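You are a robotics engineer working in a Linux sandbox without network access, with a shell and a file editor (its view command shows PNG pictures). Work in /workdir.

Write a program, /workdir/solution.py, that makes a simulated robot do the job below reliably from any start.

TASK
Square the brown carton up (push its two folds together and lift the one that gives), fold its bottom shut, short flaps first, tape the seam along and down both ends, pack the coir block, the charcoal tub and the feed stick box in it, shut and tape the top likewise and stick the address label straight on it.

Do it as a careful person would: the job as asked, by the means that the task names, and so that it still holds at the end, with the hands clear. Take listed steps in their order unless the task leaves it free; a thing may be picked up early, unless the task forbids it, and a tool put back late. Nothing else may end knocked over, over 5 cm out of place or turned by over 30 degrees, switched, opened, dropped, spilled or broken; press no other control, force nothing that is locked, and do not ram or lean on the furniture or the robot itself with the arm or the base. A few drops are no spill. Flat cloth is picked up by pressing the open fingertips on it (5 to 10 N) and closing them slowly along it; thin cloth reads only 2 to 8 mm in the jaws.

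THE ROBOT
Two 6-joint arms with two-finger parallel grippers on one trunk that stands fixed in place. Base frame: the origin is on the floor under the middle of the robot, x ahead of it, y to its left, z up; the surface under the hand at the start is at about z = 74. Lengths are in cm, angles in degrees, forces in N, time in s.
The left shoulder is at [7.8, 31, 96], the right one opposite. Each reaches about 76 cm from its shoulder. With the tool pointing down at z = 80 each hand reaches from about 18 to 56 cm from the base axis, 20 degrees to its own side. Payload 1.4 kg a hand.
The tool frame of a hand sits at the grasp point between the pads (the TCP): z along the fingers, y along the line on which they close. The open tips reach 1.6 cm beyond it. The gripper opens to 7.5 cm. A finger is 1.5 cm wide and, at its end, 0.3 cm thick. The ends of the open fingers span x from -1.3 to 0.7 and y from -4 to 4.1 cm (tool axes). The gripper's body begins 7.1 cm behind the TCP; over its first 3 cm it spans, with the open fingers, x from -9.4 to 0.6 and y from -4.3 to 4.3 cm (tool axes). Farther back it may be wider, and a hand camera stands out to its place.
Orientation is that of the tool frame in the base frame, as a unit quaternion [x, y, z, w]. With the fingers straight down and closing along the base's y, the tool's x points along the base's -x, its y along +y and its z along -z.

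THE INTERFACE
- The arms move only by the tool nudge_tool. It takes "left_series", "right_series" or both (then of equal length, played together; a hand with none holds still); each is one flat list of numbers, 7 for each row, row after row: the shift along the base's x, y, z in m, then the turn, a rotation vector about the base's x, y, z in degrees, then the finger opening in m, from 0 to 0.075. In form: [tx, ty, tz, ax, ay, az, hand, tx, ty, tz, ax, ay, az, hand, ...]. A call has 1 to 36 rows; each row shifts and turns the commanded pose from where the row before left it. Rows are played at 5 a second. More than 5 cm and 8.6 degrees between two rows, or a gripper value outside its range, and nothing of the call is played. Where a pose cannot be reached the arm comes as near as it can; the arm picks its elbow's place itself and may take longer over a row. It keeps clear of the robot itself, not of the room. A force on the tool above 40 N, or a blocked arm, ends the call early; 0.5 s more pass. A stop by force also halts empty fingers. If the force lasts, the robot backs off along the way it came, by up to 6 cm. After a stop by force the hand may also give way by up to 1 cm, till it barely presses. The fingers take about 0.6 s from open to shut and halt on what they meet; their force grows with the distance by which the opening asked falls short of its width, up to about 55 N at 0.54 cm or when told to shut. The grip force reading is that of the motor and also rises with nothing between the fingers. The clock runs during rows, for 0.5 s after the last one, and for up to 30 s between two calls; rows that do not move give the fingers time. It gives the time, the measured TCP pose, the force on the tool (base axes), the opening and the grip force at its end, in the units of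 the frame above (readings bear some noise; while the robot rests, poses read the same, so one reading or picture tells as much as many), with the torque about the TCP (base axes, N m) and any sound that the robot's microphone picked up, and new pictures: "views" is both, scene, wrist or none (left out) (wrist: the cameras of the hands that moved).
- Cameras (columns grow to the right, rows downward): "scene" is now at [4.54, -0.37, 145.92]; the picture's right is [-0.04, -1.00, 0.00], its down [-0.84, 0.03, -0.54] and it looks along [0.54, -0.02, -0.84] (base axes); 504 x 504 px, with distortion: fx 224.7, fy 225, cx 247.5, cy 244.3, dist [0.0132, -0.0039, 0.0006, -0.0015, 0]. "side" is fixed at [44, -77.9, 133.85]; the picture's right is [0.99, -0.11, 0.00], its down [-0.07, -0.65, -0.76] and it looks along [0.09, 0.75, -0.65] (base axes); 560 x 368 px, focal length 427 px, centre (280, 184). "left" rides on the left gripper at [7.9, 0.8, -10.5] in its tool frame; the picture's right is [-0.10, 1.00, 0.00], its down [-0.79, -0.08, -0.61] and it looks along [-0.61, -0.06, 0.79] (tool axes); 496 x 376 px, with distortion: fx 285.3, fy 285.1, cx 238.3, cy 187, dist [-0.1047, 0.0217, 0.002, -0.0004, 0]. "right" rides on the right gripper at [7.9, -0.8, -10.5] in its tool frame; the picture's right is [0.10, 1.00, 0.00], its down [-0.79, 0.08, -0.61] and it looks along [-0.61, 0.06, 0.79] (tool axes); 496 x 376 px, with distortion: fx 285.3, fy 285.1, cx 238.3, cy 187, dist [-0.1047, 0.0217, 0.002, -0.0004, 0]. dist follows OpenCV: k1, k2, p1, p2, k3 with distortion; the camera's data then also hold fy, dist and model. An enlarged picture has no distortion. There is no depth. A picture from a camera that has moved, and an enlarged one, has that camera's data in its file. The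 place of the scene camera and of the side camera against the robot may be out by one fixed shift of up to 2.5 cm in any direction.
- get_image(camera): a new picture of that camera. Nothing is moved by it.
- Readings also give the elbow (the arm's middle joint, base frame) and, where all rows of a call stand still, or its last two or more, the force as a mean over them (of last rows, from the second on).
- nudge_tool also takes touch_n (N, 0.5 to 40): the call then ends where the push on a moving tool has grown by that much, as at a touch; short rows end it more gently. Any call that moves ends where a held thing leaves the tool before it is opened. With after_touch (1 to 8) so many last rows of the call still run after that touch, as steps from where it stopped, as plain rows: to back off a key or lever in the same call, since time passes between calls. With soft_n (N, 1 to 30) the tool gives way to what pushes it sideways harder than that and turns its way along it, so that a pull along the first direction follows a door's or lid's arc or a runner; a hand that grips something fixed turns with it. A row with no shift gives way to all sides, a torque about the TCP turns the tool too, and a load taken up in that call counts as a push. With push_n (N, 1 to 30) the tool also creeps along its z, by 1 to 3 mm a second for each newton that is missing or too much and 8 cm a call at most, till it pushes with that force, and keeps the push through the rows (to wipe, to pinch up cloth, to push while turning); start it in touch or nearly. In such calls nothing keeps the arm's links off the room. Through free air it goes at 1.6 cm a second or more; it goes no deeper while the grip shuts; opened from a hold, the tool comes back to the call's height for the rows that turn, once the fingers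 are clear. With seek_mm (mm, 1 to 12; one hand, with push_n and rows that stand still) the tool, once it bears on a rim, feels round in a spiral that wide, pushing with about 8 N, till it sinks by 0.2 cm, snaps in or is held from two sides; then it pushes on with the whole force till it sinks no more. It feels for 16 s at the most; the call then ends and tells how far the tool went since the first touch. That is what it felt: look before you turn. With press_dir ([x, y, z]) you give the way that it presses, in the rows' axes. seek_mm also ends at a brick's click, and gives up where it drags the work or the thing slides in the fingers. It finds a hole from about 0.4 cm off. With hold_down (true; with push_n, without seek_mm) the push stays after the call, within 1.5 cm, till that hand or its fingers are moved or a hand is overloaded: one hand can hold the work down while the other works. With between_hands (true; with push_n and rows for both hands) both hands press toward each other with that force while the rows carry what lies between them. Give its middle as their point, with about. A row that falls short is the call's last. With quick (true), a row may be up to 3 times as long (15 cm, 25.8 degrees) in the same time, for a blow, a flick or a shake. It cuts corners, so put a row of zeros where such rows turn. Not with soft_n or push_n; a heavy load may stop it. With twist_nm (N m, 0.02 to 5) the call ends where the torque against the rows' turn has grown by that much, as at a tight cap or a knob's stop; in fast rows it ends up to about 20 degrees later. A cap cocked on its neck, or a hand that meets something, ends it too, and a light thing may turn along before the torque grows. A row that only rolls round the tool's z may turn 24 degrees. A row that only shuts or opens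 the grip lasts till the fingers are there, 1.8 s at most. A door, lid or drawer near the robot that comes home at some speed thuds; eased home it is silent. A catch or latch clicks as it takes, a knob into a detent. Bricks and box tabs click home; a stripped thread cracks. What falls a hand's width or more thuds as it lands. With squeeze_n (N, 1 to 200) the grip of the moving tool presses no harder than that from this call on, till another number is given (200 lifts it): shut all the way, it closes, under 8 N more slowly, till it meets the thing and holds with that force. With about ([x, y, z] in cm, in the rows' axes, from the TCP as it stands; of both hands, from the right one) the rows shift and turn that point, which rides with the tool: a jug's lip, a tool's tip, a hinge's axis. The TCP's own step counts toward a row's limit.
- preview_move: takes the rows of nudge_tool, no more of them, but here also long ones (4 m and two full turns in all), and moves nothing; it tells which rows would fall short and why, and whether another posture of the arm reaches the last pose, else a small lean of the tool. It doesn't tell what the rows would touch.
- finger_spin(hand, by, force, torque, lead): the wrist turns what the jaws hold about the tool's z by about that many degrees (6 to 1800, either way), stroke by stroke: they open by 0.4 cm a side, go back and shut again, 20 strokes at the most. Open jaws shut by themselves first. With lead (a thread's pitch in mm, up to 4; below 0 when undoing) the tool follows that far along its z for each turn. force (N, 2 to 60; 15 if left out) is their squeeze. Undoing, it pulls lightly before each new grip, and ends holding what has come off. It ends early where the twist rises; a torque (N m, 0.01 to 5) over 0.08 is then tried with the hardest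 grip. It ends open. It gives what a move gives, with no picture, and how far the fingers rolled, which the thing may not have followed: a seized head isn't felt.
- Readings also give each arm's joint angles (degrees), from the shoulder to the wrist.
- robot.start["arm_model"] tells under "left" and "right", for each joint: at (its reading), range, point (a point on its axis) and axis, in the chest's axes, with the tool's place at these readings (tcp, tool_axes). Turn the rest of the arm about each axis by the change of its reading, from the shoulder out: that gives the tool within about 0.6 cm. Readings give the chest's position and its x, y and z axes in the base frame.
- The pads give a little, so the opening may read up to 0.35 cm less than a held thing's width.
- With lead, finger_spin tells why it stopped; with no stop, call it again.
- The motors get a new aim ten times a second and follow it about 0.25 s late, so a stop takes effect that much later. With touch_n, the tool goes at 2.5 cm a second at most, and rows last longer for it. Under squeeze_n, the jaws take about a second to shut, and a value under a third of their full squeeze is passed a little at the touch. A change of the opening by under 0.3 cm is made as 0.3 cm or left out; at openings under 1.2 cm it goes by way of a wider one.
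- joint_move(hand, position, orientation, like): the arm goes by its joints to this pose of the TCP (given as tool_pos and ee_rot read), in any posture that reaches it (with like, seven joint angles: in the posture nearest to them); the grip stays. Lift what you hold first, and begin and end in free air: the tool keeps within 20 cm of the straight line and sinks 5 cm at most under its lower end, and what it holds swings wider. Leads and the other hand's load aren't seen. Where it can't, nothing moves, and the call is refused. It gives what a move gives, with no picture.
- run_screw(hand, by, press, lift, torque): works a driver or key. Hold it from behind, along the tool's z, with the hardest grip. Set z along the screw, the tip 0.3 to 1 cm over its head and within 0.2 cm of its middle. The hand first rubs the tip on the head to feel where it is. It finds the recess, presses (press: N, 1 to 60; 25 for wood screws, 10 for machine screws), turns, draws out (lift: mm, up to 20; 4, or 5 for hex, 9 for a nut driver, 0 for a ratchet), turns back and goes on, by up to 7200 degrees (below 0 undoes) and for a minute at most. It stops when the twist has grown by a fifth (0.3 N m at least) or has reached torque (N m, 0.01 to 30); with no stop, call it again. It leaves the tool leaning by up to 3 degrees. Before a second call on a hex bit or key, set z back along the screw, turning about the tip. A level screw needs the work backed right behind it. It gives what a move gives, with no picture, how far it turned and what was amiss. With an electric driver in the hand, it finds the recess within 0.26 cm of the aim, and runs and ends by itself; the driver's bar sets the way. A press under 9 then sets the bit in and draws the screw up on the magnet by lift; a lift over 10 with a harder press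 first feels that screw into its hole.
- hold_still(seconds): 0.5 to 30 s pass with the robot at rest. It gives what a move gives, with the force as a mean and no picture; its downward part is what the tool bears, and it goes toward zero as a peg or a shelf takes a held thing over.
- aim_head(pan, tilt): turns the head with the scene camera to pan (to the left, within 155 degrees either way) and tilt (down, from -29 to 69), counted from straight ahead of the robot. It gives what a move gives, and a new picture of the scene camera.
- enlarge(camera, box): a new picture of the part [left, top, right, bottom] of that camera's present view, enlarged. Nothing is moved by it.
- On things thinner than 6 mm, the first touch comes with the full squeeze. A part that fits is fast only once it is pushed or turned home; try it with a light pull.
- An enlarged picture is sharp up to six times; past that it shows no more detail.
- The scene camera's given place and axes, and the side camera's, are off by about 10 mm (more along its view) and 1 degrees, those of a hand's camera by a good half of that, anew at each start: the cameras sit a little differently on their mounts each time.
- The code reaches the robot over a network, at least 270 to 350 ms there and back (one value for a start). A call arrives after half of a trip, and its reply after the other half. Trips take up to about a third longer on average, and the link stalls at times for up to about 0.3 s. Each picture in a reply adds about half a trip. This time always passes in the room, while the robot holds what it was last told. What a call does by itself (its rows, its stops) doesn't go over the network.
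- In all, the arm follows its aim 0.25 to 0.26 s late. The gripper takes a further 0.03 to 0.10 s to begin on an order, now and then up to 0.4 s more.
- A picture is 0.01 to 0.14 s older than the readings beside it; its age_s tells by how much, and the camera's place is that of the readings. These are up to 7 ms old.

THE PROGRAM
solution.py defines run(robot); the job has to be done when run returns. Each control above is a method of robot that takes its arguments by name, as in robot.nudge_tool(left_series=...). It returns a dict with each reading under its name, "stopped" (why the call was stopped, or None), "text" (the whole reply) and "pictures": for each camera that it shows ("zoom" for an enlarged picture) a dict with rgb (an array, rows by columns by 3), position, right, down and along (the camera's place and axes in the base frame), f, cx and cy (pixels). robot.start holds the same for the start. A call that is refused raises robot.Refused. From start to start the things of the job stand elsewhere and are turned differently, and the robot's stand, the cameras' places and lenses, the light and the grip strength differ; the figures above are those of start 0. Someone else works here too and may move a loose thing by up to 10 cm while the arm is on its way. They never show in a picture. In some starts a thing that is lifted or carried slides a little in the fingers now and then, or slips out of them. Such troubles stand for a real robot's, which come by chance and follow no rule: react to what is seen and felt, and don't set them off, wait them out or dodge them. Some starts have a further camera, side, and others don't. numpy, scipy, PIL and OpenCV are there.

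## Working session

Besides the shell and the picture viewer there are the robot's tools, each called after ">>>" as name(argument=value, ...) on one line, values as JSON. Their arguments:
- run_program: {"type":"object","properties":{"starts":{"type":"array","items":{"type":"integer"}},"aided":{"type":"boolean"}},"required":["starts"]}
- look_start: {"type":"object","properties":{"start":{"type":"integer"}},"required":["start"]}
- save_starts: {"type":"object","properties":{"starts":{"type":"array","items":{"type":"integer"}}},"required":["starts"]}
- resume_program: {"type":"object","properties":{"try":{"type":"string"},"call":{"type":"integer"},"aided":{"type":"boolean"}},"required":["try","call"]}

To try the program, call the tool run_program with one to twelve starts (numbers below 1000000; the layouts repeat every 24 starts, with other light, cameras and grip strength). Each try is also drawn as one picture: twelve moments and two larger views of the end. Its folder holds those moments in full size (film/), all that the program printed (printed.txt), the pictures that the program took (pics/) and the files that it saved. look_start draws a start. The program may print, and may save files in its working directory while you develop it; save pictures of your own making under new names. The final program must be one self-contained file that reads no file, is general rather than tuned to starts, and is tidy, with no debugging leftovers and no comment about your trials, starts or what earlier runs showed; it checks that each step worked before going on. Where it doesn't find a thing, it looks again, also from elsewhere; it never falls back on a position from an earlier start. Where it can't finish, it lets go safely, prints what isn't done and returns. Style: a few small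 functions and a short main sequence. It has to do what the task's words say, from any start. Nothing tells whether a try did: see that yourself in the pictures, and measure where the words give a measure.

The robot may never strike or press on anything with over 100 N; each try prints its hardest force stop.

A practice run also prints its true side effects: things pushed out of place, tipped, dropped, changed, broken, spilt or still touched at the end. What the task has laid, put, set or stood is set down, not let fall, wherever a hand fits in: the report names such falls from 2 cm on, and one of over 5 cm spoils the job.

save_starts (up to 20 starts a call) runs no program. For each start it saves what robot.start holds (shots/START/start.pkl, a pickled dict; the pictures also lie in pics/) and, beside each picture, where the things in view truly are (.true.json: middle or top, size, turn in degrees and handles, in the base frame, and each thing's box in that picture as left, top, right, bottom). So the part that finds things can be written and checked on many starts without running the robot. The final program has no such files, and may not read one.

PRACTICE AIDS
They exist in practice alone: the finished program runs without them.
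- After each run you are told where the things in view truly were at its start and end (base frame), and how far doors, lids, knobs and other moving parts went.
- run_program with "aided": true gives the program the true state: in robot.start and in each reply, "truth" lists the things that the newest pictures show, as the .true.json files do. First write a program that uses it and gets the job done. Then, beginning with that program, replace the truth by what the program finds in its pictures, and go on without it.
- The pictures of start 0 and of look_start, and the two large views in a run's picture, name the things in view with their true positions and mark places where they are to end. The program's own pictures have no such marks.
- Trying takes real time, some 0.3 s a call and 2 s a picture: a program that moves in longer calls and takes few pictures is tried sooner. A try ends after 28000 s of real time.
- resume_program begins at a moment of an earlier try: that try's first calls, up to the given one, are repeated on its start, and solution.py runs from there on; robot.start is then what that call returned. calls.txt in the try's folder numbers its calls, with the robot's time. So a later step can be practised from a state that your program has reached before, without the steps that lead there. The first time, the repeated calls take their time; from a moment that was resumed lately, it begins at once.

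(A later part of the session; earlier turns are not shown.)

```bash
cd /workdir; cat src/h_square.py src/i_turn.py src/j_flaps.py
```

```text
# ---------------------------------------------------------------- squaring the carton up
# Each of the four poses below is given in the flat carton's frame, for a choice of lean and the walls' angle.

def on_strip(lean, angle=0, outward=0, height=0.4):
    """The left fingertips on the strip of the lower flap that the upper one leaves bare."""
    return placed(vec(-12 - outward, 0, height), tool_axes(vec(sin(lean[0]), -lean[1], -cos(lean[0])), Y), TIP)


def at_fold(lean, angle, gap=0):
    """The right fingertips beside the fold that gives."""
    point = vec(-3, -11.2 - WIDTH * cos(angle) - gap, max(0.15, WIDTH * sin(angle) - 0.3 - angle / 70))
    return placed(point, rot(Y, -lean) @ tool_axes(vec(0, sin(8), -cos(8)), -X), TIP)


def slid(angle):
    """The carton is moved to the right while it is bent, to leave room on its left."""
    return Y * np.interp(angle, (32, 95), (0, -8))


def at_foot(lean, angle, gap=0):
    """The left fingertips against the fold that stays on the table."""
    point = vec(-1, 11.1 + (CARD - 0.9 * cos(angle)) / sin(angle) + gap, 1.3) + slid(angle)
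    along = X * lean + rot(X, -np.interp(angle, (40, 90, 110), (20, 40, 50))) @ -Z
    return placed(point, tool_axes(along, -X), TIP)


def over_fold(lean, angle, gap=0):
    """The right fingers, a little open, astride the raised fold."""
    axes = rot(Y, -lean) @ tool_axes(vec(0, sin(40), -cos(40)), -X)
    reach = np.interp(angle, (35, 50, 70, 90, 110), (4, 3.3, 2.5, 2, 1.5))
    height = 0.7 + WIDTH * (1 if 90 < angle < 109 else sin(angle))
    return placed(vec(-1, reach - gap - 11 - WIDTH * cos(angle), height) + slid(angle), axes, TIP + Y * 1.5)


SQUARING = {on_strip: ("left", list(product((36, 32, 42), (0.15, 0.4))), (2, 45, 85), SHUT),
            at_fold: ("right", (0, 15, -15, 30), (2, 45, 85), SHUT),
            at_foot: ("left", (0.3, 0, 0.6), (32, 70, 90, 108), SHUT),
            over_fold: ("right", (0, 15, -15, 30), (32, 70, 108, 135), 3)}


def bent(flat, angle):
    return Carton(flat @ Pose(slid(angle)), angle)


def squaring_rooms(job, flat, part, lean):
    hand, _, angles, width = SQUARING[part]
    for angle, gap in [(angle, 0) for angle in angles] + [(32, 4.5), (95, 3)] * (part is over_fold):
        pose, carton = flat @ part(lean, angle, gap) + Z * gap / 2, bent(flat, angle) if part in (at_foot, over_fold) else Carton(flat, angle)
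        boxes = job.space.boxes(["carton"]) if part is over_fold else job.around(carton)
        yield job.space.room(hand, pose, boxes, width, touch=(pose @ TIP, 6)) + (0.7 if part is at_foot else 0)


def squaring_lean(job, part):
    leans = SQUARING[part][1]
    return job.space.best(leans, lambda lean: squaring_rooms(job, job.carton.pose, part, lean),
                          "square the carton", lambda lean: leans.index(lean) / 4, 1.5, -0.3)


def squaring_place(job):
    """Where the flat carton is best opened: on the table, within both hands' reach and clear of the other things."""
    flat, things = job.carton.pose, job.space.boxes(["carton", "table"])
    gap = lambda carton: things.gaps(carton.balls()).min()
    places = [flat] + [level(x, flat.pos[1] + aside, yaw) for x, aside, yaw in product(
        np.arange(max(43, job.edge + 15), 55, 2), range(-10, 11, 2), range(-24, 13, 6))]

    def rooms(place):
        yield 2 * ((place @ vec(-14.3, 0, 0))[0] - job.edge)
        yield gap(Carton(place)) + (2 if place is flat else -0.5)
        yield min(gap(Carton(flat.towards(place, part))) for part in (0.3, 0.6)) + 1.5 - min(1, gap(job.carton))
        yield min(gap(bent(place @ Pose(Y * 2.5), 135)), gap(bent(place, 70)))
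        for part, (_, leans, _, _) in SQUARING.items():
            yield max(min(squaring_rooms(job, place, part, lean)) for lean in leans[:4])
    cost = lambda place: 0 if place is flat else 0.6 + flat.gap(place)[0] / 30 + flat.gap(place)[1] / 80
    return job.space.best(places, rooms, "open the carton", cost, 1.6, -0.3)


def see_flat(job):
    flat = search(job, FLAT, job.carton.pose @ FLAT_MIDDLE, 24, "carton")
    job.expect(Carton(flat))


def slide_flat(job, goal):
    """A fingertip of each hand presses on the flat carton and slides it over the table."""
    rig, space = job.rig, job.space
    path = [job.carton.pose.towards(goal, part) for part in np.linspace(0, 1, 4)]
    spots, ways, boxes = {"left": vec(-1, 6.5, 1), "right": vec(-1, -16, 1.1)}, {}, space.boxes(["carton"])
    for hand, spot in spots.items():
        others = ([space.balls("left", pose, SHUT) for pose in ways["left"]] if ways else
                  [carried(flat, np.array([(0, -19, 12, 11)])) for flat in path])
        rooms = lambda axes: (space.room(hand, touching(flat @ spot, axes, Z), boxes, SHUT, other, (flat @ spot, 4))
                              for flat, other in zip(path, others))
        axes = space.best(tool_turns(48, 12), rooms, "slide the carton", lambda axes: 5 + 5 * axes[2, 2])
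        ways[hand] = [touching(flat @ spot, axes, Z) for flat in path]
        space.travel(hand, ways[hand][0] + Z * 2, width=SHUT)
    confirm_flat(job)
    for hand, way in ways.items():
        ways[hand] = [pose + Z * lower for lower in [(rig.touch(hand, -Z, 3.5).pos - way[0].pos)[2]] for pose in way]
    pressed = lambda poses, pull: {hand: [job.press(hand, pose, pull * unit(way[-1].pos - way[0].pos) - Z * 7)
                                          for pose in way[poses]] for hand, way in ways.items()}
    rig.move(pressed(np.s_[:1], 0), speed=0.5, rest=1)
    rig.move(pressed(np.s_[:], 3), speed=0.8, rest=1)
    rig.move({hand: [rig.pose(hand), rig.pose(hand) + Z * 4] for hand in SIDE}, speed=1)
    job.expect(Carton(goal))
    job.park()
    see_flat(job)


def confirm_flat(job):
    flat = job.carton.pose
    seen = look_again(job, job.rig.zoom(around_point(flat @ FLAT_MIDDLE, 24)), FLAT, flat)
    if seen is None or seen.gap(flat)[0] > 1.2:
        raise Failed("the carton was not under the hands")


def ease_open(job):
    """The left hand holds the lower wall down while the right one pushes its fold in and lifts it."""
    rig, space = job.rig, job.space
    left_lean, right_lean = squaring_lean(job, on_strip), squaring_lean(job, at_fold)
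    flat, frames = job.carton.pose, {}
    for hand, beside in (("right", at_fold(right_lean, 0, 1.5)), ("left", on_strip(left_lean, 0, 2, 0.1))):
        space.travel(hand, flat @ beside + Z * 2.5, width=SHUT)
        confirm_flat(job)
        rig.move({hand: flat @ beside + Z * 1.2}, speed=1)
        frames[hand] = flat + Z * (rig.touch(hand, -Z, 2.7).pos - (flat @ beside).pos)[2]
    left = lambda outward, height: frames["left"] @ on_strip(left_lean, 0, outward, height)
    right = lambda angle, gap=0: frames["right"] @ at_fold(right_lean, angle, gap)
    hold = lambda force: job.press("left", left(0, 0.4), flat.axes @ vec(0, -force, -16))
    push = lambda angle: job.press("right", right(angle), flat.axes @ vec(0, np.interp(angle, (20, 60), (7, 3)), 2 * (angle > 3)))
    rig.move({"left": [left(2, 0.75), left(0, 0.75), left(0, 0.3), hold(0)]}, speed=0.4, rest=2)
    rig.move({"right": [right(0, 1), push(0)], "left": [hold(0), hold(3)]}, speed=0.5, rest=1)
    for angles in (np.linspace(4, 30, 7), np.linspace(34, 85, 12)):
        rig.move({"right": [push(angle) for angle in angles]}, speed=0.6, rest=1)
    rig.move({"right": [right(70), right(55), right(36), right(36, 2.5) + Z * 3], "left": [hold(2)] + [hold(0)] * 3}, speed=1)
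    rig.move({"left": [left(0, 0.6), left(1.5, 2), left(5, 5)]}, speed=1)
    job.expect(Carton(flat, 32))


def bend_square(job):
    """Pushes the two folds together and on past square, so that the walls spring back to it."""
    rig, space, start = job.rig, job.space, job.carton.angle
    flat = job.carton.pose @ Pose(-slid(start))
    left_lean, right_lean = squaring_lean(job, at_foot), squaring_lean(job, over_fold)
    left = lambda angle, force, gap=0: job.press("left", flat @ at_foot(left_lean, angle, gap), flat.axes @ Y * -force)
    right = lambda angle, force, gap=0: job.press("right", flat @ over_fold(right_lean, angle, gap), flat.axes @ Y * force)
    space.travel("left", left(start, 0, 1) + Z * 5, width=SHUT)
    space.travel("right", right(start, 0, 4.5) + Z * 2, width=3)
    confirm_carton(job)
    rig.move({"left": [left(start, 0, 1), left(start, 0, 0.5)],
              "right": [right(start, 0, 4) + Z * 0.6, right(start, 0, 1) + Z * 0.3]}, speed=1.2)
    angles = np.linspace(start, 108, 16)
    rig.move({"left": [left(angle, 2) for angle in angles], "right": [right(angle, 2) for angle in angles]}, speed=0.8, rest=1)
    rig.move({"right": [right(111, 1), right(116, 0), right(116, 0), right(116, 0)],
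              "left": [left(110, 0), left(110, 0, 1.5) + Z, left(110, 0, 4) + Z * 4.5, left(110, 0, 13) + Z * 16]}, speed=1)
    rig.move({"right": [right(angle, 0) for angle in np.linspace(116, 142, 6)]}, speed=0.8, rest=8)
    rig.move({"right": [right(angle, 0) for angle in np.linspace(142, 95, 8)] + [right(95, 0, 3) + Z * 2.5]}, speed=1.2)
    job.expect(Carton(flat @ Pose(slid(95) + Y * 2.4), 86))


def square_up(job):
    if job.carton.angle < 12:
        for attempt in range(3):
            place = squaring_place(job)
            if place.gap(job.carton.pose)[0] < 1.5 and place.gap(job.carton.pose)[1] < 7:
                break
            slide_flat(job, place)
        ease_open(job)
        see_carton(job)
    if 12 <= job.carton.angle < 80:
        bend_square(job)
        see_carton(job)
    if job.carton.angle < 80:
        raise Failed("the carton did not stay square")


# ---------------------------------------------------------------- turning the carton over

def flap_grip(carton, flap, depth, along, skew, side):
    """The tool pose that pinches a flap at this depth from its crease, coming in its plane at a skew."""
    return carton.flap(*flap) @ Pose((depth, along, CARD / 2), tool_axes(-heading(skew), side * heading(skew + 90)))


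def lying_place(job, place):
    return vec(max(49, job.edge + 15.5), place[1] + 3, 25)


def working_place(job):
    """Where the carton is to stand (x, y, yaw): with its seam in the gun's reach and room round it."""
    things, square = job.space.boxes(["carton", "table"]), Carton(Pose(), 90)

    def rooms(place):
        yield things.gaps(square.moved(*place, 90).balls()).min()
        yield things.gaps(square.moved(*lying_place(job, place), 180).balls()).min() + 3
    places = product(np.arange(max(42.5, job.edge + 13), 50.6, 1.5), range(-25, -14, 2), [30])
    return vec(*job.space.best(places, rooms, "make room for the carton",
                               lambda place: norm(np.subtract(place[:2], (43, -21))) / 3, 8, -1))


def packing_place(job):
    """The working place, or one further right if that leaves too little room to take the goods."""
    goods = Boxes([box for name in SIZES for box in job.space.things[name]])
    gap = goods.gaps(Carton(Pose(), 90).moved(*job.place, 270).balls()).min()
    return job.place - Y * (7.5 - gap) * (gap < 4)


def stand_up(job, goal):
    """Raises the lying carton by its upper long flap until it stands on its top at goal (x, y, yaw)."""
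    rig, space, carton, flap = job.rig, job.space, job.carton, ("back", BOTTOM)
    start = carton.stance()
    far = ((carton.corners() - carton.middle()) @ heading(start[2])).max()

    def pivoted(tip, lift, bend):
        middle = vec(*goal[:2], 0) + heading(goal[2]) * (7.8 * sin(tip) - far * cos(tip) - 7.8)
        return vec(*middle[:2], goal[2], tip, lift, bend)
    path = [carton.moved(*state[:5]).changed(flaps={flap: state[5]}) for state in (
        *np.linspace(vec(*start, 0, -25), pivoted(62, 0.7, -12), 8),
        pivoted(70, 0.3, -13), pivoted(80, 0, -13), pivoted(90, 0.1, -14), pivoted(90, 0, -4))]
    keys = [(path[k], job.around(path[k])) for k in (11, 0, 4, 7)]
    grip = lambda state, o: flap_grip(state, flap, 5.6, *o[1:])
    entry = lambda o: Pose(grip(carton, o).pos, grip(path[0], o).axes)

    def rooms(o):
        yield space.room(o[0], drawn_back(entry(o), 6), space.boxes(), 5)
        yield space.room(o[0], drawn_back(grip(path[-1], o), 5), keys[0][1], 3)
        for state, boxes in keys:
            yield space.room(o[0], grip(state, o), boxes, 0.3, touch=(grip(state, o).pos, 7))
    options = product(SIDE, range(-8, 9, 4), range(-70, 71, 10), (1, -1))
    choice = space.best(options, rooms, "stand the carton up", lambda o: abs(o[1]) / 10 + abs(o[2]) / 100)
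    hand = choice[0]
    job.park(other_hand(hand))
    space.travel(hand, drawn_back(entry(choice), 6), width=5)
    confirm_carton(job)
    rig.move({hand: entry(choice)}, speed=1.5, rest=1)
    rig.move({hand: grip(path[0], choice)}, speed=0.5, grip=SHUT, rest=2)
    rig.move({hand: [grip(state, choice) for state in path[1:8]]}, speed=1.5)
    rig.move({hand: [grip(state, choice) for state in path[8:]]}, speed=0.8, rest=2)
    rig.set_grip(hand, 3)
    rig.move({hand: drawn_back(grip(path[-1], choice), 5)}, speed=1.5)
    job.expect(path[-1])


def walk(job, states, hinge, most_roll):
    """Two fingertips take the carton by its end walls like a hinge and lead it through sixteen states."""
    rig, space = job.rig, job.space
    path = [job.carton.moved(*state) for state in states]
    keys = [(k, job.around(path[k])) for k in (0, 15, 7, 4, 11)]

    def pose(hand, axes, k, gap=0):
        state, rolled = path[k], min(states[k][3] - states[0][3], most_roll)
        out = state.pose.axes[:, 1] * SIDE[hand]
        point = state.pose @ hinge + out * (LENGTH / 2 + CARD + gap)
        return touching(point, rot(Z, states[k][2]) @ rot(Y, rolled) @ axes, out)
    turns = {}
    for hand, side in SIDE.items():
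        rooms = lambda axes: (space.room(hand, pose(hand, axes, k, gap), boxes, SHUT,
                                         touch=(pose(hand, axes, k) @ TIP, 6)) for gap in (0, 2.5) for k, boxes in keys)
        turns[hand] = space.best(tool_turns(75, 15, -Y * side), rooms, "clamp the carton",
                                 lambda axes: 2 + 2 * side * axes[1, 2], least=-0.1)

    def clamp(steps, force, gap=0, **options):
        rig.move({hand: [job.press(hand, pose(hand, turns[hand], k, gap), -path[k].pose.axes[:, 1] * side * force)
                         for k in steps] for hand, side in SIDE.items()}, **options)
    for hand in SIDE:
        space.travel(hand, pose(hand, turns[hand], 0, 2.5), width=SHUT)
    confirm_carton(job)
    clamp([0], 0, speed=0.8)
    clamp([0], 12, speed=0.6, rest=1)
    for steps in (range(1, 9), range(9, 16)):
        clamp(steps, 12, speed=1.0, rest=1)
    clamp([15], 0, speed=0.6)
    clamp([15], 0, 2.5, speed=1)
    job.expect(path[-1])


def tip_over(job, goal):
    """Walks the carton over its far edge to goal (x, y, yaw)."""
    carton, start = job.carton, job.carton.stance()
    rest = 90 * round(start[3] / 90)
    hinge, balance = {90: (vec(-3.2, 0, 3.8), 37), 180: (vec(3.3, 0, 5.9), 42)}[rest]
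    far, high = ((carton.corners() - carton.middle()) @ heading(start[2])).max(), carton.middle()[2] - TABLE

    def pivoted(tip, short=0.0):
        middle = vec(*goal[:2], 0) + heading(goal[2]) * (high * sin(tip) - far * cos(tip) - high - short)
        return vec(*middle[:2], goal[2], rest + tip, np.interp(tip - balance, (-5, 0, 12), (0.6, 0.6, 0)))
    walk(job, [*np.linspace(vec(*start, 0), pivoted(balance - 4, 3), 8), pivoted(balance, 1.5),
               *(pivoted(tip) for tip in np.linspace(balance + 6, 90, 7))], hinge, balance)


def shift_to(job, goal):
    """Slides the standing carton to goal (x, y, yaw), unless it is near enough."""
    start = job.carton.stance()
    if norm(start[:2] - goal[:2]) > 3.5 or abs(start[2] - goal[2]) > 10:
        walk(job, np.linspace(vec(*start, 0), vec(*goal, start[3], 0), 16), vec(-1, 0, 7.8), 0)
        see_carton(job)


def turn_to(job, tip):
    """Turns the carton on until it is tipped by this much: 90 is bottom up, 270 upright."""
    for attempt in range(3):
        now = 90 * round(job.carton.stance()[3] / 90)
        if now >= tip:
            return
        if now == 0:
            job.place = working_place(job)
            stand_up(job, job.place)
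        else:
            tip_over(job, lying_place(job, job.place) if now == 90 else packing_place(job))
        see_carton(job)
    raise Failed("the carton did not turn over")


# ---------------------------------------------------------------- folding the flaps

def crease(job, flap):
    """Pinches one flap and bends it inwards as far as the hand can follow."""
    rig, space, carton = job.rig, job.space, job.carton
    long, start = flap[0] in LONG, carton.flaps[flap]
    angles = (82, 78, 74, 70) if long else (55, 50, 45, 40)
    alongs, skews = ((9.5, 8, 5, 0), range(-90, 91, 10)) if long else ((4, 2, 0, -2), range(-40, 41, 10))
    at = lambda angle: carton.changed(flaps={flap: angle})
    grip = lambda o, angle: flap_grip(at(angle), flap, 6, o[2] * np.sign(o[3]), *o[3:])
    others = job.around(carton, without=[flap])

    def rooms(o):
        for angle in np.linspace(o[1], start, 8):
            yield space.room(o[0], grip(o, angle), others, 0.3, touch=(grip(o, angle).pos, 2.5))
        yield Boxes([carton.panels()[flap]]).gaps(carried(grip(o, start), PALM)).min()
        for angle, back in product((start, 0.52 * o[1]), (4.5, 2)):
            yield space.room(o[0], drawn_back(grip(o, angle), back), others, 3) + 0.5
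    choice = space.best(product(SIDE, angles, alongs, skews, (1, -1)), rooms, "fold a flap",
                        lambda o: (angles[0] - o[1]) / 20 + abs(o[3]) / 150, enough=1.5)
    hand, most = choice[:2]
    job.park(other_hand(hand))
    space.travel(hand, drawn_back(grip(choice, start), 4.5), width=3)
    confirm_carton(job)
    rig.move({hand: grip(choice, start)}, speed=1.5)
    rig.set_grip(hand, SHUT)
    rig.move({hand: [grip(choice, angle) for angle in np.linspace(start, most, 9)[1:]]}, speed=1.2, rest=2)
    rig.move({hand: [grip(choice, angle) for angle in np.linspace(most, 0.52 * most, 4)[1:]]}, speed=1.2)
    rig.set_grip(hand, 2)
    rig.move({hand: drawn_back(grip(choice, 0.52 * most), 4.5)}, speed=1.5)
    job.expect(at(0.5 * most))
    see_carton(job)


def push_flaps(job, walls, end):
    """Both hands push two facing flaps in at once, so that the carton stays where it is."""
    rig, space, carton = job.rig, job.space, job.carton
    if walls == LONG:
        walls = sorted(LONG, key=lambda wall: -carton.wall(wall).axes[0, 2])
    depth, aside, most = (6, 0, 108) if walls == SHORT else (5.3, 1.3, 97)
    flaps = {hand: (wall, end) for hand, wall in zip(SIDE, walls)}
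    at = lambda angle: carton.changed(flaps={flap: angle for flap in flaps.values()})
    start, turns = min(carton.flaps[flap] for flap in flaps.values()), {}

    def tip(hand, angle, axes, gap=0):
        point = carton.flap(*flaps[hand], angle) @ vec(depth, 0, CARD + 0.25 + gap)
        return placed(point + carton.pose.axes[:, 1] * SIDE[hand] * aside, axes, TIP)
    for hand in SIDE:
        fence = Pose(carton.middle(), carton.pose.axes) @ Pose(-Y * SIDE[hand] * 10), vec(30, 10, 15)
        keys = [(angle, job.around(at(angle), more=[fence])) for angle in np.linspace(most - 8, start - 15, 6)]
        rooms = lambda axes: (space.room(hand, tip(hand, angle, axes), boxes, SHUT,
                                         touch=(tip(hand, angle, axes) @ TIP, 4)) for angle, boxes in keys)
        turns[hand] = space.best(tool_turns(72, 12), rooms, "push a flap in", lambda axes: 1 + axes[2, 2], 1.5, -0.2)
    for hand in SIDE:
        space.travel(hand, tip(hand, start - 15, turns[hand], 0.4), width=SHUT)
    confirm_carton(job)
    for angles, speed in ((np.linspace(start - 10, most, 15), 0.8), (np.linspace(most, 35, 6), 1.5)):
        rig.move({hand: [tip(hand, angle, turns[hand]) for angle in angles] for hand in SIDE}, speed=speed, rest=2)
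    job.expect(at(0.55 * most))
    see_carton(job)


def overbend(job, flap, most=153):
    """Squeezes a short flap down against its own wall, so that it springs back to about level."""
    rig, space, carton = job.rig, job.space, job.carton
    up, out = carton.pose.axes[:, 0] * flap[1], carton.wall(flap[0]).axes[:, 2]
    across, depth, span = cross(up, out), 3.3, 5.3

    def way(o):
        """Down with the outer fingertip well clear of the wall, then in until it is beside it."""
        _, tilt, lean, side, along = o
        axes = rot(across, lean) @ rot(out, tilt) @ tool_axes(-up, across * side)
        inner = TIP - Y * np.sign(axes[:, 1] @ out) * span / cos(lean) / 2
        passed = span * sin(lean) / cos(lean) - 1
        return [placed(carton.flap(*flap).pos + across * along - out * inward + up * height, axes, inner)
                for inward, height in (*zip(repeat(3.5), np.linspace(4.5, passed, 4)), (4.1, -1.6), (4.7, -depth))]
    others = job.around(carton, without=[flap, flap[0]])
    choice = space.best(product(SIDE, range(-40, 41, 8), range(0, 26, 5), (1, -1), (-4, -2, 0, 2, 4)),
                        lambda o: (space.room(o[0], pose, others, span) for pose in way(o)[::-1]),
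                        "overbend a short flap", lambda o: abs(o[1]) / 80 + o[2] / 30 + abs(o[4]) / 10, enough=1.5)
    hand, lean, poses = choice[0], choice[2], way(choice)
    job.park(other_hand(hand))
    space.travel(hand, poses[0], width=span / cos(lean))
    confirm_carton(job)
    rig.move({hand: poses}, speed=0.8, rest=1, touch_n=18)
    rig.set_grip(hand, ((depth * sin(180 - most) + CARD) / cos(180 - most) + CARD) / cos(lean))
    rig.set_grip(hand, span / cos(lean))
    rig.move({hand: poses[::-1]}, speed=1.5)
    job.expect(carton.changed(flaps={flap: 90}))
    see_carton(job)


def fold_short_flaps(job, end):
    flaps = [(wall, end) for wall in SHORT]
    least = lambda: min(job.carton.flaps[flap] for flap in flaps)
    for flap in flaps:
        if end == BOTTOM and job.carton.flaps[flap] < 12:
            crease(job, flap)
    if least() < 38:
        shift_to(job, job.place)
        push_flaps(job, SHORT, end)
    for flap in flaps:
        if 38 <= job.carton.flaps[flap] < 78:
            overbend(job, flap)
    if least() < 78:
        raise Failed("a short flap stands too high")


def fold_long_flaps(job, end):
    shift_to(job, job.place)
    flaps = [(wall, end) for wall in LONG]
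    least = lambda: min(job.carton.flaps[flap] for flap in flaps)
    for flap in flaps:
        if job.carton.flaps[flap] < 22:
            crease(job, flap)
    if 22 <= least() < 38:
        push_flaps(job, LONG, end)
    if least() < 34:
        raise Failed("a long flap stands too high")
```

```bash
cd /workdir; cat src/k_tape.py src/l_pack.py src/m_label.py src/y_main.py
```

```text
# ---------------------------------------------------------------- the tape gun

GUN_WEIGHT, GUN_MIDDLE = 4.5, vec(2.5, 0, 2.7)
GUN_BALLS = np.array([(*(ROLL + 2.9 * heading(a)), 2.9) for a in range(0, 360, 45)]
                     + [(x, -1.7, 3, 1.6) for x in (-14, -11.5, -9, -6.5, -4)]
                     + [(14.2, -5.1, z, 1.25) for z in (1.2, 3, 4.6)] + [(12.5, -3, z, 0.8) for z in (0.8, 3, 5)])


def gun_grip(tilt, along, side):
    """The tool pose on the gun's handle; side is 1 with the hand's camera towards the roll, else -1."""
    return Pose((along, -1.7, 2.6), tool_axes(vec(sin(tilt), 0, -cos(tilt)), X * side))


TAPING_GRIP = gun_grip(10, -4.8, 1)


def grip_rooms(job, gun, grip):
    """The margins of the open right hand on the lying gun and above it."""
    boxes = job.space.boxes([GUN], [(gun @ box, half) for box, half in KINDS[GUN].boxes[:4]])
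    yield job.space.room("right", gun @ grip, boxes, 5) + 1
    yield job.space.room("right", gun @ grip + Z * 8, boxes, 5)


def take_gun(job, grip):
    rig, space = job.rig, job.space
    space.travel("right", job.places[GUN] @ grip + Z * 8, width=5, rest=1)
    confirm(job, "right", GUN)
    pose = job.places[GUN] @ grip
    rig.move({"right": [pose + Z * 5, pose]}, speed=1.5, rest=1)
    if abs(rig.set_grip("right", SHUT) - 2.2) > 0.5:
        rig.set_grip("right", 5)
        raise Failed("the hand missed the tape gun's handle")
    job.hold("right", GUN, grip, GUN_BALLS)
    rig.move({"right": pose + Z * 4}, speed=1.5)


def leave_gun(job, place):
    rig, pose = job.rig, place @ job.held["right"][1]
    job.space.travel("right", pose + Z * 4, speed=3)
    rig.move({"right": pose + Z * 0.2}, speed=0.7, rest=2)
    rig.set_grip("right", 5)
    job.release("right")
    job.put(GUN, place)
    rig.move({"right": pose + Z * 8}, speed=2)
    job.park("right")
    locate(job, GUN, radius=20)


def move_gun(job, places):
    """Carries the gun to the first of these places that can be reached."""
    grips = [gun_grip(tilt, along, -1) for along in (-5, -6.5) for tilt in range(10, 51, 10)]
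    place, grip = job.space.best(product(range(len(places)), range(len(grips))),
                                 lambda o: chain(grip_rooms(job, job.places[GUN], grips[o[1]]),
                                                 grip_rooms(job, places[o[0]], grips[o[1]])),
                                 "move the tape gun", lambda o: o[0] / 50 + o[1] / 20, enough=1.5)
    take_gun(job, grips[grip])
    leave_gun(job, places[place])


def lay_gun_ready(job):
    """Lays the gun aside, turned so that the hand can take it the way round that taping needs."""
    if GUN in job.turned and min(grip_rooms(job, job.places[GUN], TAPING_GRIP)) > 0.5:
        return
    roll, things = job.homes[GUN] @ ROLL, job.space.boxes([GUN, "table"])
    gap = lambda place: things.gaps(carried(place, GUN_BALLS)).min()
    places = [placed(vec(x, y, roll[2]), rot(Z, yaw), ROLL) for x, y, yaw in product(
        np.arange(job.edge + 8, roll[0] + 1, 2), range(-62, -47, 2), (35, 42, 50, 60))]
    places = [place for place in places if gap(place) > 1.5 and min(grip_rooms(job, place, TAPING_GRIP)) > 1.2]
    move_gun(job, sorted(places, key=lambda place: norm(place @ ROLL - (41, -59, 77)) - min(gap(place), 8))[:40])
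    job.turned.add(GUN)


def put_gun_back(job):
    for attempt in range(3):
        off, turn = job.places[GUN].gap(job.homes[GUN])
        if off < 2.5 and turn < 12:
            return
        move_gun(job, [job.homes[GUN] + shift for shift in (0 * X, -1.5 * X, Y - X)])
    raise Failed("the tape gun is not back in its place")


# ---------------------------------------------------------------- taping

def seam_frame(carton, end):
    """The middle of the shut end's outer face, with y along the seam to the left and z up."""
    middle = carton.middle() + carton.pose.axes[:, 0] * end * (HEIGHT / 2 + CARD)
    return level(*middle[:2], carton.stance()[2], middle[2])


def gun_pose(seam, along, height, lean):
    """The tool pose that puts the roller there, the handle leaning ahead of it."""
    down, ahead = seam.axes @ vec(0, -sin(lean), -cos(lean)), seam.axes @ vec(0, cos(lean), -sin(lean))
    return placed(seam @ vec(0, along, height), np.column_stack([down, -ahead, cross(ahead, down)]), ROLLER) @ TAPING_GRIP


def roll_along(job, seam, points, speed=0.8):
    """Leads the roller through points: along, height, lean, and its push along and upwards."""
    held = TAPING_GRIP.inverse()
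    poses = [job.press("right", job.press("right", gun_pose(seam, *point[:3]), Z * GUN_WEIGHT, held @ GUN_MIDDLE),
                       seam.axes @ vec(0, *point[3:]), held @ ROLLER) for point in points]
    return job.rig.move({"right": poses}, speed=speed, rest=2)


def roller_place(job, seam):
    return seam.inverse() @ (job.rig.pose("right") @ (TAPING_GRIP.inverse() @ ROLLER))


def tape_first_end(job, seam):
    """Rolls the tape up the first wall till the roller is felt to slip over the edge; gives the seam as felt."""
    roll_along(job, seam, [(-14, -5.5, -25, 0, 0), (-12.5, -5.5, -25, 5, 0), (-12.5, -2.5, -25, 5, 0)])
    wall = roller_place(job, seam)[1]
    for height in np.arange(-1.8, 4, 0.7):
        roll_along(job, seam, [(-12.5, height, -25, 4, 0)])
        if roller_place(job, seam)[1] > wall + 1.2:
            seam += Z * (height - 0.5)
            roll_along(job, seam, [(-9, 1.2, -15, 1, -8), (-6, 1.2, 0, 1, -10), (0, 1.2, 0, 1, -10)])
            return seam
    raise Failed("the tape gun did not get over the first edge")


def tape_last_end(job, seam):
    """Rolls on till the roller is felt to drop off the edge, then down the last wall."""
    roll_along(job, seam, [(4, 1.2, 20, 1, -10), (8.5, 1.2, 45, 1, -6)])
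    top = roller_place(job, seam)[2]
    for along in np.arange(9.2, 16, 0.7):
        roll_along(job, seam, [(along, 1.2, 45, 1, -6)])
        if roller_place(job, seam)[2] < top - 0.8:
            along += 0.8
            roll_along(job, seam, [(along, -1.5, 45, -1, 0), (along, -2, 45, -4.5, 0), (along, -5.3, 45, -4.5, 0)])
            return along
    raise Failed("the tape gun did not get over the last edge")


def cut_tape(job, seam, along):
    """Tilts the gun till its blade meets the wall, and takes it away."""
    for lean in (35, 25, 15):
        roll_along(job, seam, [(along, -5.3, lean, -4.5, 0)])
        if job.rig.heard("snap"):
            break
    roll_along(job, seam, [(along + 3, -5.3, lean, 0, 0), (along + 4, 3, lean, 0, 0)], 1.5)


def hold_flaps(job, seam, end):
    """The open left hand presses both long flaps shut ahead of the gun."""
    space, shut = job.space, job.around(job.carton.changed(flaps={(wall, end): 90 for wall in LONG}))
    gun = space.balls("right", gun_pose(seam, 0, 1.2, 0))

    def pose(o, height):
        return touching(seam @ vec(0, 8.5, height), seam.axes @ tool_axes(-Z * cos(o[0]) - Y * sin(o[0]), Y * o[1]), Z, OPEN)

    def rooms(o):
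        yield space.room("left", pose(o, 0), shut, OPEN, gun, (pose(o, 0) @ TIP, 6))
        yield space.room("left", pose(o, 6.5), space.boxes(), OPEN)
    choice = space.best(product(range(10, 70, 5), (1, -1)), rooms, "hold the flaps", lambda o: abs(o[0] - 35) / 30)
    space.travel("left", pose(choice, 6.5), width=OPEN)
    job.rig.move({"left": [job.press("left", pose(choice, height), -Z * 22 * max(0, 1 - height / 4.5))
                           for height in range(5, -1, -1)]}, speed=0.6, rest=3)
    job.expect(job.carton.changed(flaps={(wall, end): 90 for wall in LONG}))
    return pose(choice, 0)


def hold_carton(job, seam):
    """The left fingertips press on the far flap, clear of the gun's way over the last edge."""
    space, boxes = job.space, job.space.boxes()
    gun = np.vstack([space.balls("right", gun_pose(seam, *point))
                     for point in ((0, 1.2, 0), (4, 1.2, 20), (8.5, 1.2, 45), (12.5, 0, 45), (12.5, -5.5, 45))])
    turns = [axes for axes in tool_turns(72, 12) if axes[:, 2] @ seam.axes[:, 0] < 0.1]
    pose = lambda o: touching(seam @ vec(5.6, o[1], 0), o[0], Z)
    choice = space.best(product(turns, (2, 7)), lambda o: [space.room("left", pose(o), boxes, SHUT, gun, (pose(o) @ TIP, 6))],
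                        "hold the carton", lambda o: 2 + 2 * o[0][2, 2], enough=1.5)
    space.travel("left", pose(choice) + Z * 2.5, width=SHUT)
    job.rig.move({"left": [pose(choice), job.press("left", pose(choice), -Z * 22)]}, speed=0.6, rest=2)
    return pose(choice)


def lift_off(job, pose):
    job.rig.move({"left": [pose, pose + Z * 3]}, speed=1)


def tape_seam(job, end):
    shift_to(job, job.place)
    lay_gun_ready(job)
    take_gun(job, TAPING_GRIP)
    seam = seam_frame(job.carton, end)
    job.space.travel("right", gun_pose(seam, -16, -5, -22))
    confirm_carton(job)
    held = hold_flaps(job, seam, end)
    see_carton(job, park=False)
    seam = tape_first_end(job, seam_frame(job.carton, end))
    lift_off(job, held)
    held = hold_carton(job, seam)
    cut_tape(job, seam, tape_last_end(job, seam))
    lift_off(job, held)
    job.park("left")
    leave_gun(job, job.places[GUN])
    see_carton(job)


# ---------------------------------------------------------------- packing

# The hand only just fits into the carton, and the short flaps need room to be overbent.
# Per thing: the grasp's offset and tilt; where along the carton it goes in and ends; its place across.
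PACKING = {COIR: (2.5, 15, 0, 0, 0.6), FEED: (-2.8, 20, 5.5, 6.6, -1.7), TUB: (0, 11, 2.6, 0.9, -1.6)}
FLOOR, RIM = 0.75, 17.8


def good_grip(name, along, tilt, lean=0):
    """The tool pose on one of the goods, its camera towards the thing's x and raised by the tilt."""
    return Pose((along, 0, SIZES[name][2] - 0.3), rot(X, lean) @ tool_axes(vec(sin(tilt), 0, -cos(tilt)), X))


def good_balls(name):
    radius = SIZES[name].min() / 2
    return np.array([(*(SIZES[name] / 2 - radius) * (x, y, z) + Z * SIZES[name][2] / 2, radius + 0.3)
                     for x in (-1, 0, 1) for y in (-1, 1) for z in (-1, 1)])


def like_poses(name, pose):
    return [pose @ Pose(axes=rot(Z, yaw)) for yaw in range(0, 360, 15 if name == TUB else 180)]


def opening(name):
    return SIZES[name][1] + 2


def grasp_rooms(job, hand, name, pose):
    boxes = job.space.boxes([name])
    yield job.space.room(hand, pose, boxes, opening(name), touch=(pose.pos - Z * 2, 3.2))
    yield job.space.room(hand, pose + Z * 6, boxes, opening(name))


def take_good(job, hand, name, pose, grip):
    rig, space = job.rig, job.space
    job.park(other_hand(hand))
    space.travel(hand, pose @ grip + Z * 6, width=opening(name), rest=1)
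    pose = confirm(job, hand, name) @ pose
    rig.move({hand: [pose @ grip + Z * 4.5, pose @ grip]}, speed=1.2, rest=1)
    if abs(rig.set_grip(hand, SHUT, squeeze_n=16) - SIZES[name][1]) > 0.6:
        let_go(job, hand, opening(name))
        raise Failed("the hand missed the " + name)
    job.hold(hand, name, grip, good_balls(name))
    rig.move({hand: pose @ grip + Z * 6}, speed=1.5)


def let_go(job, hand, width):
    job.rig.set_grip(hand, width, squeeze_n=200)
    job.release(hand)


def set_down(job, hand, place):
    name, grip = job.held[hand]
    job.space.travel(hand, place @ grip + Z * 6, speed=3)
    job.rig.move({hand: place @ grip + Z * (0.1 + 2 * abs(grip.axes[2, 1]))}, speed=0.8, rest=1)
    let_go(job, hand, opening(name))
    job.put(name, place)
    job.rig.move({hand: place @ grip + Z * 6}, speed=1.5)
    job.park(hand)
    locate(job, name)


def near_places(job, name):
    """Free places on the table where the right hand could take one of the goods as packing needs."""
    grip, boxes = good_grip(name, *PACKING[name][:2]), job.space.boxes([name, "table"])
    leftmost = max((home @ box @ (CUBE * half))[:, 1].max() for thing, home in job.homes.items()
                   for box, half in KINDS[thing].boxes)
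    rated = []
    for x, y, yaw in product(np.arange(job.edge + 4, 54, 2), range(12, -16, -2), range(0, 360, 20)):
        place = level(x, y, yaw)
        balls = carried(place, good_balls(name))
        room = min(2.2, boxes.gaps(balls).min() - 0.5, (balls[:, 0] - balls[:, 3]).min() - job.edge, leftmost - balls[:, 1].max())
        if room > 0.6 and job.rig.arms["right"].joints(place @ grip)[1] > 3:
            rated.append((min(room, *grasp_rooms(job, "right", name, place @ grip)), place))
    best = max([1.0] + [room for room, _ in rated])
    return [place for room, place in rated if room > best - 0.4]


def bring_near(job, name):
    """Sets one of the goods down where the right hand can take it as packing needs."""
    space, free = job.space, near_places(job, name)
    grasps = [(hand, pose, good_grip(name, 0, tilt, lean), abs(tilt + 10) / 60 + abs(lean) / 25)
              for hand, pose, tilt, lean in product(SIDE, like_poses(name, job.places[name]), range(-55, 11, 8), range(-20, 21, 10))]
    grasps = [(*o[:3], o[3] - min(1.5, *grasp_rooms(job, o[0], name, o[1] @ o[2]))) for o in grasps
              if all(room > 0.3 for room in grasp_rooms(job, o[0], name, o[1] @ o[2]))]
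    places = [end for place in free[::1 + len(free) // 30] for end in like_poses(name, place)[::2 if name == TUB else 1]]
    (hand, pose, grip, _), place = space.best(
        product(sorted(grasps, key=lambda o: o[3])[:40], places), lambda o: grasp_rooms(job, o[0][0], name, o[1] @ o[0][2]),
        "bring the %s near" % name, lambda o: o[0][3] + norm(o[1].pos - o[0][1].pos) / 60, 1.5)
    take_good(job, hand, name, pose, grip)
    set_down(job, hand, place)


def lean_inside(across, more=0):
    """Leans the hand so that its wrist motor keeps clear of the far flap."""
    return rot(Y, -3.5 * (across + 2.7) - more)


def way_in(carton, name, side, slant):
    """The thing's poses from above the flaps down to its place; side is the end that the hand's camera faces."""
    _, _, entry, end, across = PACKING[name]
    floor, (_, width, height) = level(*carton.stance()[:3]), SIZES[name]
    stops = [(entry, 0, RIM + 2, slant), (entry, 0, RIM - height, slant / 2), (entry, 0, RIM - height - 5, 0),
             (entry, across, FLOOR + 4.5, 0), (entry, across, FLOOR + 0.9, 0), (end, across, FLOOR + 0.6, 0),
             (end, across, FLOOR, 0)]
    return [floor @ placed(vec(a, s * side, z + height + abs(lean_inside(a, more)[0, 2]) * width / 2),
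                           lean_inside(a, more) @ rot(Z, 90 * side), Z * height) for s, a, z, more in stops]


def push_aside(job, side):
    """The shut fingers, still inside the carton, push the coir block against the far wall."""
    floor = level(*job.carton.stance()[:3])
    axes = rot(Z, 90 * side) @ good_grip(COIR, 0, 7).axes
    at = lambda across, height: floor @ Pose((across, 1.2 * side, FLOOR + height), lean_inside(across) @ axes)
    job.rig.move({"right": at(0, 6.5)}, speed=1.5)
    job.rig.set_grip("right", SHUT)
    job.rig.move({"right": [at(-3.6, 6.5), at(-3.6, 3), at(1.8, 3), at(0.3, 3.5), at(0, 6.5)]}, speed=1, touch_n=15)


def pack(job, name, side):
    rig, space, grip = job.rig, job.space, good_grip(name, *PACKING[name][:2])
    rooms = lambda pose: grasp_rooms(job, "right", name, pose @ grip)
    if max(min(rooms(pose)) for pose in like_poses(name, job.places[name])) < 1:
        bring_near(job, name)
    pose = space.best(like_poses(name, job.places[name]), rooms, "take the " + name)
    take_good(job, "right", name, pose, grip)
    width, boxes = SIZES[name][1] + 0.9, space.boxes()
    slant = space.best(range(0, 41, 6), lambda slant: (space.room("right", pose @ grip, boxes, width)
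                                                       for pose in way_in(job.carton, name, side, slant)[:2]),
                       "pack the " + name, lambda slant: slant / 40, 1.2, -0.2)
    way = [pose @ grip for pose in way_in(job.carton, name, side, slant)]
    space.travel("right", way[0], speed=3, rest=1)
    confirm_carton(job)
    rig.move({"right": way[1:]}, speed=1, rest=1, touch_n=15)
    let_go(job, "right", width)
    rig.move({"right": way[-1] + Z * 2.5}, speed=1.5)
    if name == COIR:
        push_aside(job, side)
    rig.move({"right": way[2::-1]}, speed=1.5)
    see_carton(job)


# ---------------------------------------------------------------- the address label
# The label's frame has x along it, away from the end that sticks out of the feeder.

def label_grip(pitch, side, skew):
    """The tool pose that pinches the label's near end by its faces."""
    return placed(X * (1.5 - LABEL_HALF[0]), rot(Z, skew) @ tool_axes(vec(cos(pitch), 0, -sin(pitch)), Y * side), Z * TIP[2])


def way_down(job, side, skew):
    """The hand's poses that let the label's drooping end down on the top first, then the rest."""
    seam = seam_frame(job.carton, TOP)
    axes = seam.axes @ rot(Z, -90) @ label_grip(20, side, skew).axes
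    return [placed(seam @ vec(0, along, height), axes, Z * TIP[2])
            for along, height in ((5.7, 8), (5.7, 5.3), (6.5, 4), (7.2, 2.5), (7.5, 0.9))]


def take_label(job):
    """The left hand draws the label off its feeder; gives the side and skew of its grip."""
    rig, space, boxes = job.rig, job.space, job.space.boxes()
    pose = lambda o: job.places[LABEL] @ label_grip(*o)
    away = lambda o: pose(o) - job.places[LABEL].axes[:, 0] * 10 + Z * 6

    def rooms(o):
        yield space.room("left", pose(o), boxes, 3, touch=(pose(o) @ TIP, 5))
        yield min(space.room("left", at, boxes, 3) for at in (drawn_back(pose(o), 5), away(o)))
        yield min(space.room("left", at, boxes, SHUT, touch=(at @ TIP, 5)) for at in way_down(job, *o[1:]))
    choice = space.best(product(range(0, 46, 5), (1, -1), range(-30, 31, 10)), rooms, "take the label",
                        lambda o: abs(o[0] - 10) / 30 + abs(o[2]) / 30)
    space.travel("left", drawn_back(pose(choice), 5), width=3, rest=2)
    confirm(job, "left", LABEL)
    rig.move({"left": [drawn_back(pose(choice), 4), pose(choice)]}, speed=1, rest=2)
    rig.set_grip("left", SHUT)
    rig.move({"left": away(choice)}, speed=0.6, rest=1)
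    droop = np.array([(4.5 * k - 3, y, -0.7 * k * k, 1) for k in (0, 1, 2) for y in (-3, 3)])
    space.loads["left"] = carried(label_grip(*choice).inverse(), droop)
    return choice[1:]


def stick_label(job):
    """Lays the label along the seam; the right fingertips hold it while the left ones slip out, then press it on."""
    rig, space, seam = job.rig, job.space, seam_frame(job.carton, TOP)
    way = way_down(job, *take_label(job))
    space.travel("left", way[0], speed=3, rest=2)
    job.release("left")
    rig.move({"left": way[1:]}, speed=0.6, rest=1)
    at = lambda axes, across, along: touching(seam @ vec(across, along, 0), axes, Z)
    boxes, left = space.boxes(), space.other("right")

    def rooms(axes):
        for across, along, other in ((0, 1, left), (-2.6, -1, None), (2.6, -1, None), (-2.6, 9, None), (2.6, 9, None)):
            pose = at(axes, across, along)
            yield space.room("right", pose, boxes, SHUT, other, (pose @ TIP, 6))
    axes = space.best(tool_turns(36, 12), rooms, "press the label on", lambda axes: 4 + 4 * axes[2, 2])
    space.travel("right", at(axes, 0, 1) + Z * 2, width=SHUT)
    lower = Z * (rig.touch("right", -Z, 3.5).pos - at(axes, 0, 1).pos)[2]
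    pressed = lambda across, along: job.press("right", at(axes, across, along) + lower, -Z * 9)
    rig.move({"right": pressed(0, 1)}, speed=0.6, rest=1)
    rig.set_grip("left", 1.2)
    rig.move({"left": [way[-1] + seam.axes @ vec(0, 5, 1.2), way[-1] + seam.axes @ vec(0, 9, 4)]}, speed=0.6)
    job.park("left")
    dabs = [at(axes, 0, 1) + Z * 1.8]
    for along, across in product((3.8, 6.3, 8.7, 1.3, -1.1), (0, -2.9, 2.9)):
        dabs += [at(axes, across, along) + Z * 1.8, pressed(across, along), pressed(across, along), at(axes, across, along) + Z * 1.8]
    rig.move({"right": dabs + [dabs[-1] + Z * 2]}, speed=1.2)
    job.park()


# ---------------------------------------------------------------- the job

def back_off(job):
    """After a step has failed: sets down what the hands hold, parks them and looks at the carton again."""
    rig = job.rig
    for hand in SIDE:
        name = job.held.get(hand, [None])[0]
        if name and rig.width(hand) < 1:
            job.release(hand)
        elif not name and rig.width(hand) > 0.15:
            rig.set_grip(hand, min(OPEN, rig.width(hand) + 0.6))
        if job.space.boxes().gaps(job.space.balls(hand)).min() < 1:
            rig.move({hand: drawn_back(rig.pose(hand), 4) + Z}, speed=1)
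    for hand, (name, _) in list(job.held.items()):
        leave_gun(job, job.places[GUN]) if name == GUN else set_down(job, hand, job.places[name])
    job.park()
    if job.carton and job.seen.angle < 12 and job.carton.angle < 12:
        see_flat(job)
    elif job.carton:
        see_carton(job)


def attempt(job, step, *arguments):
    for left in (2, 1, 0):
        try:
            return step(job, *arguments)
        except Failed as trouble:
            print("Trouble: %s." % trouble)
            back_off(job)
            if not left:
                raise


STEPS = [("find the things", get_to_know),
         ("lay the tape gun ready", lay_gun_ready),
         ("square the carton up", square_up),
         ("stand it bottom up", turn_to, 90),
         ("fold the bottom's short flaps", fold_short_flaps, BOTTOM),
         ("fold the bottom's long flaps", fold_long_flaps, BOTTOM),
         ("tape the bottom", tape_seam, BOTTOM),
         ("turn the carton upright", turn_to, 270),
         ("pack the coir block", pack, COIR, 1),
         ("pack the feed stick box", pack, FEED, -1),
         ("pack the charcoal tub", pack, TUB, 1),
         ("fold the top's short flaps", fold_short_flaps, TOP),
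         ("fold the top's long flaps", fold_long_flaps, TOP),
         ("tape the top", tape_seam, TOP),
         ("put the tape gun back", put_gun_back),
         ("stick the label on", stick_label)]
```

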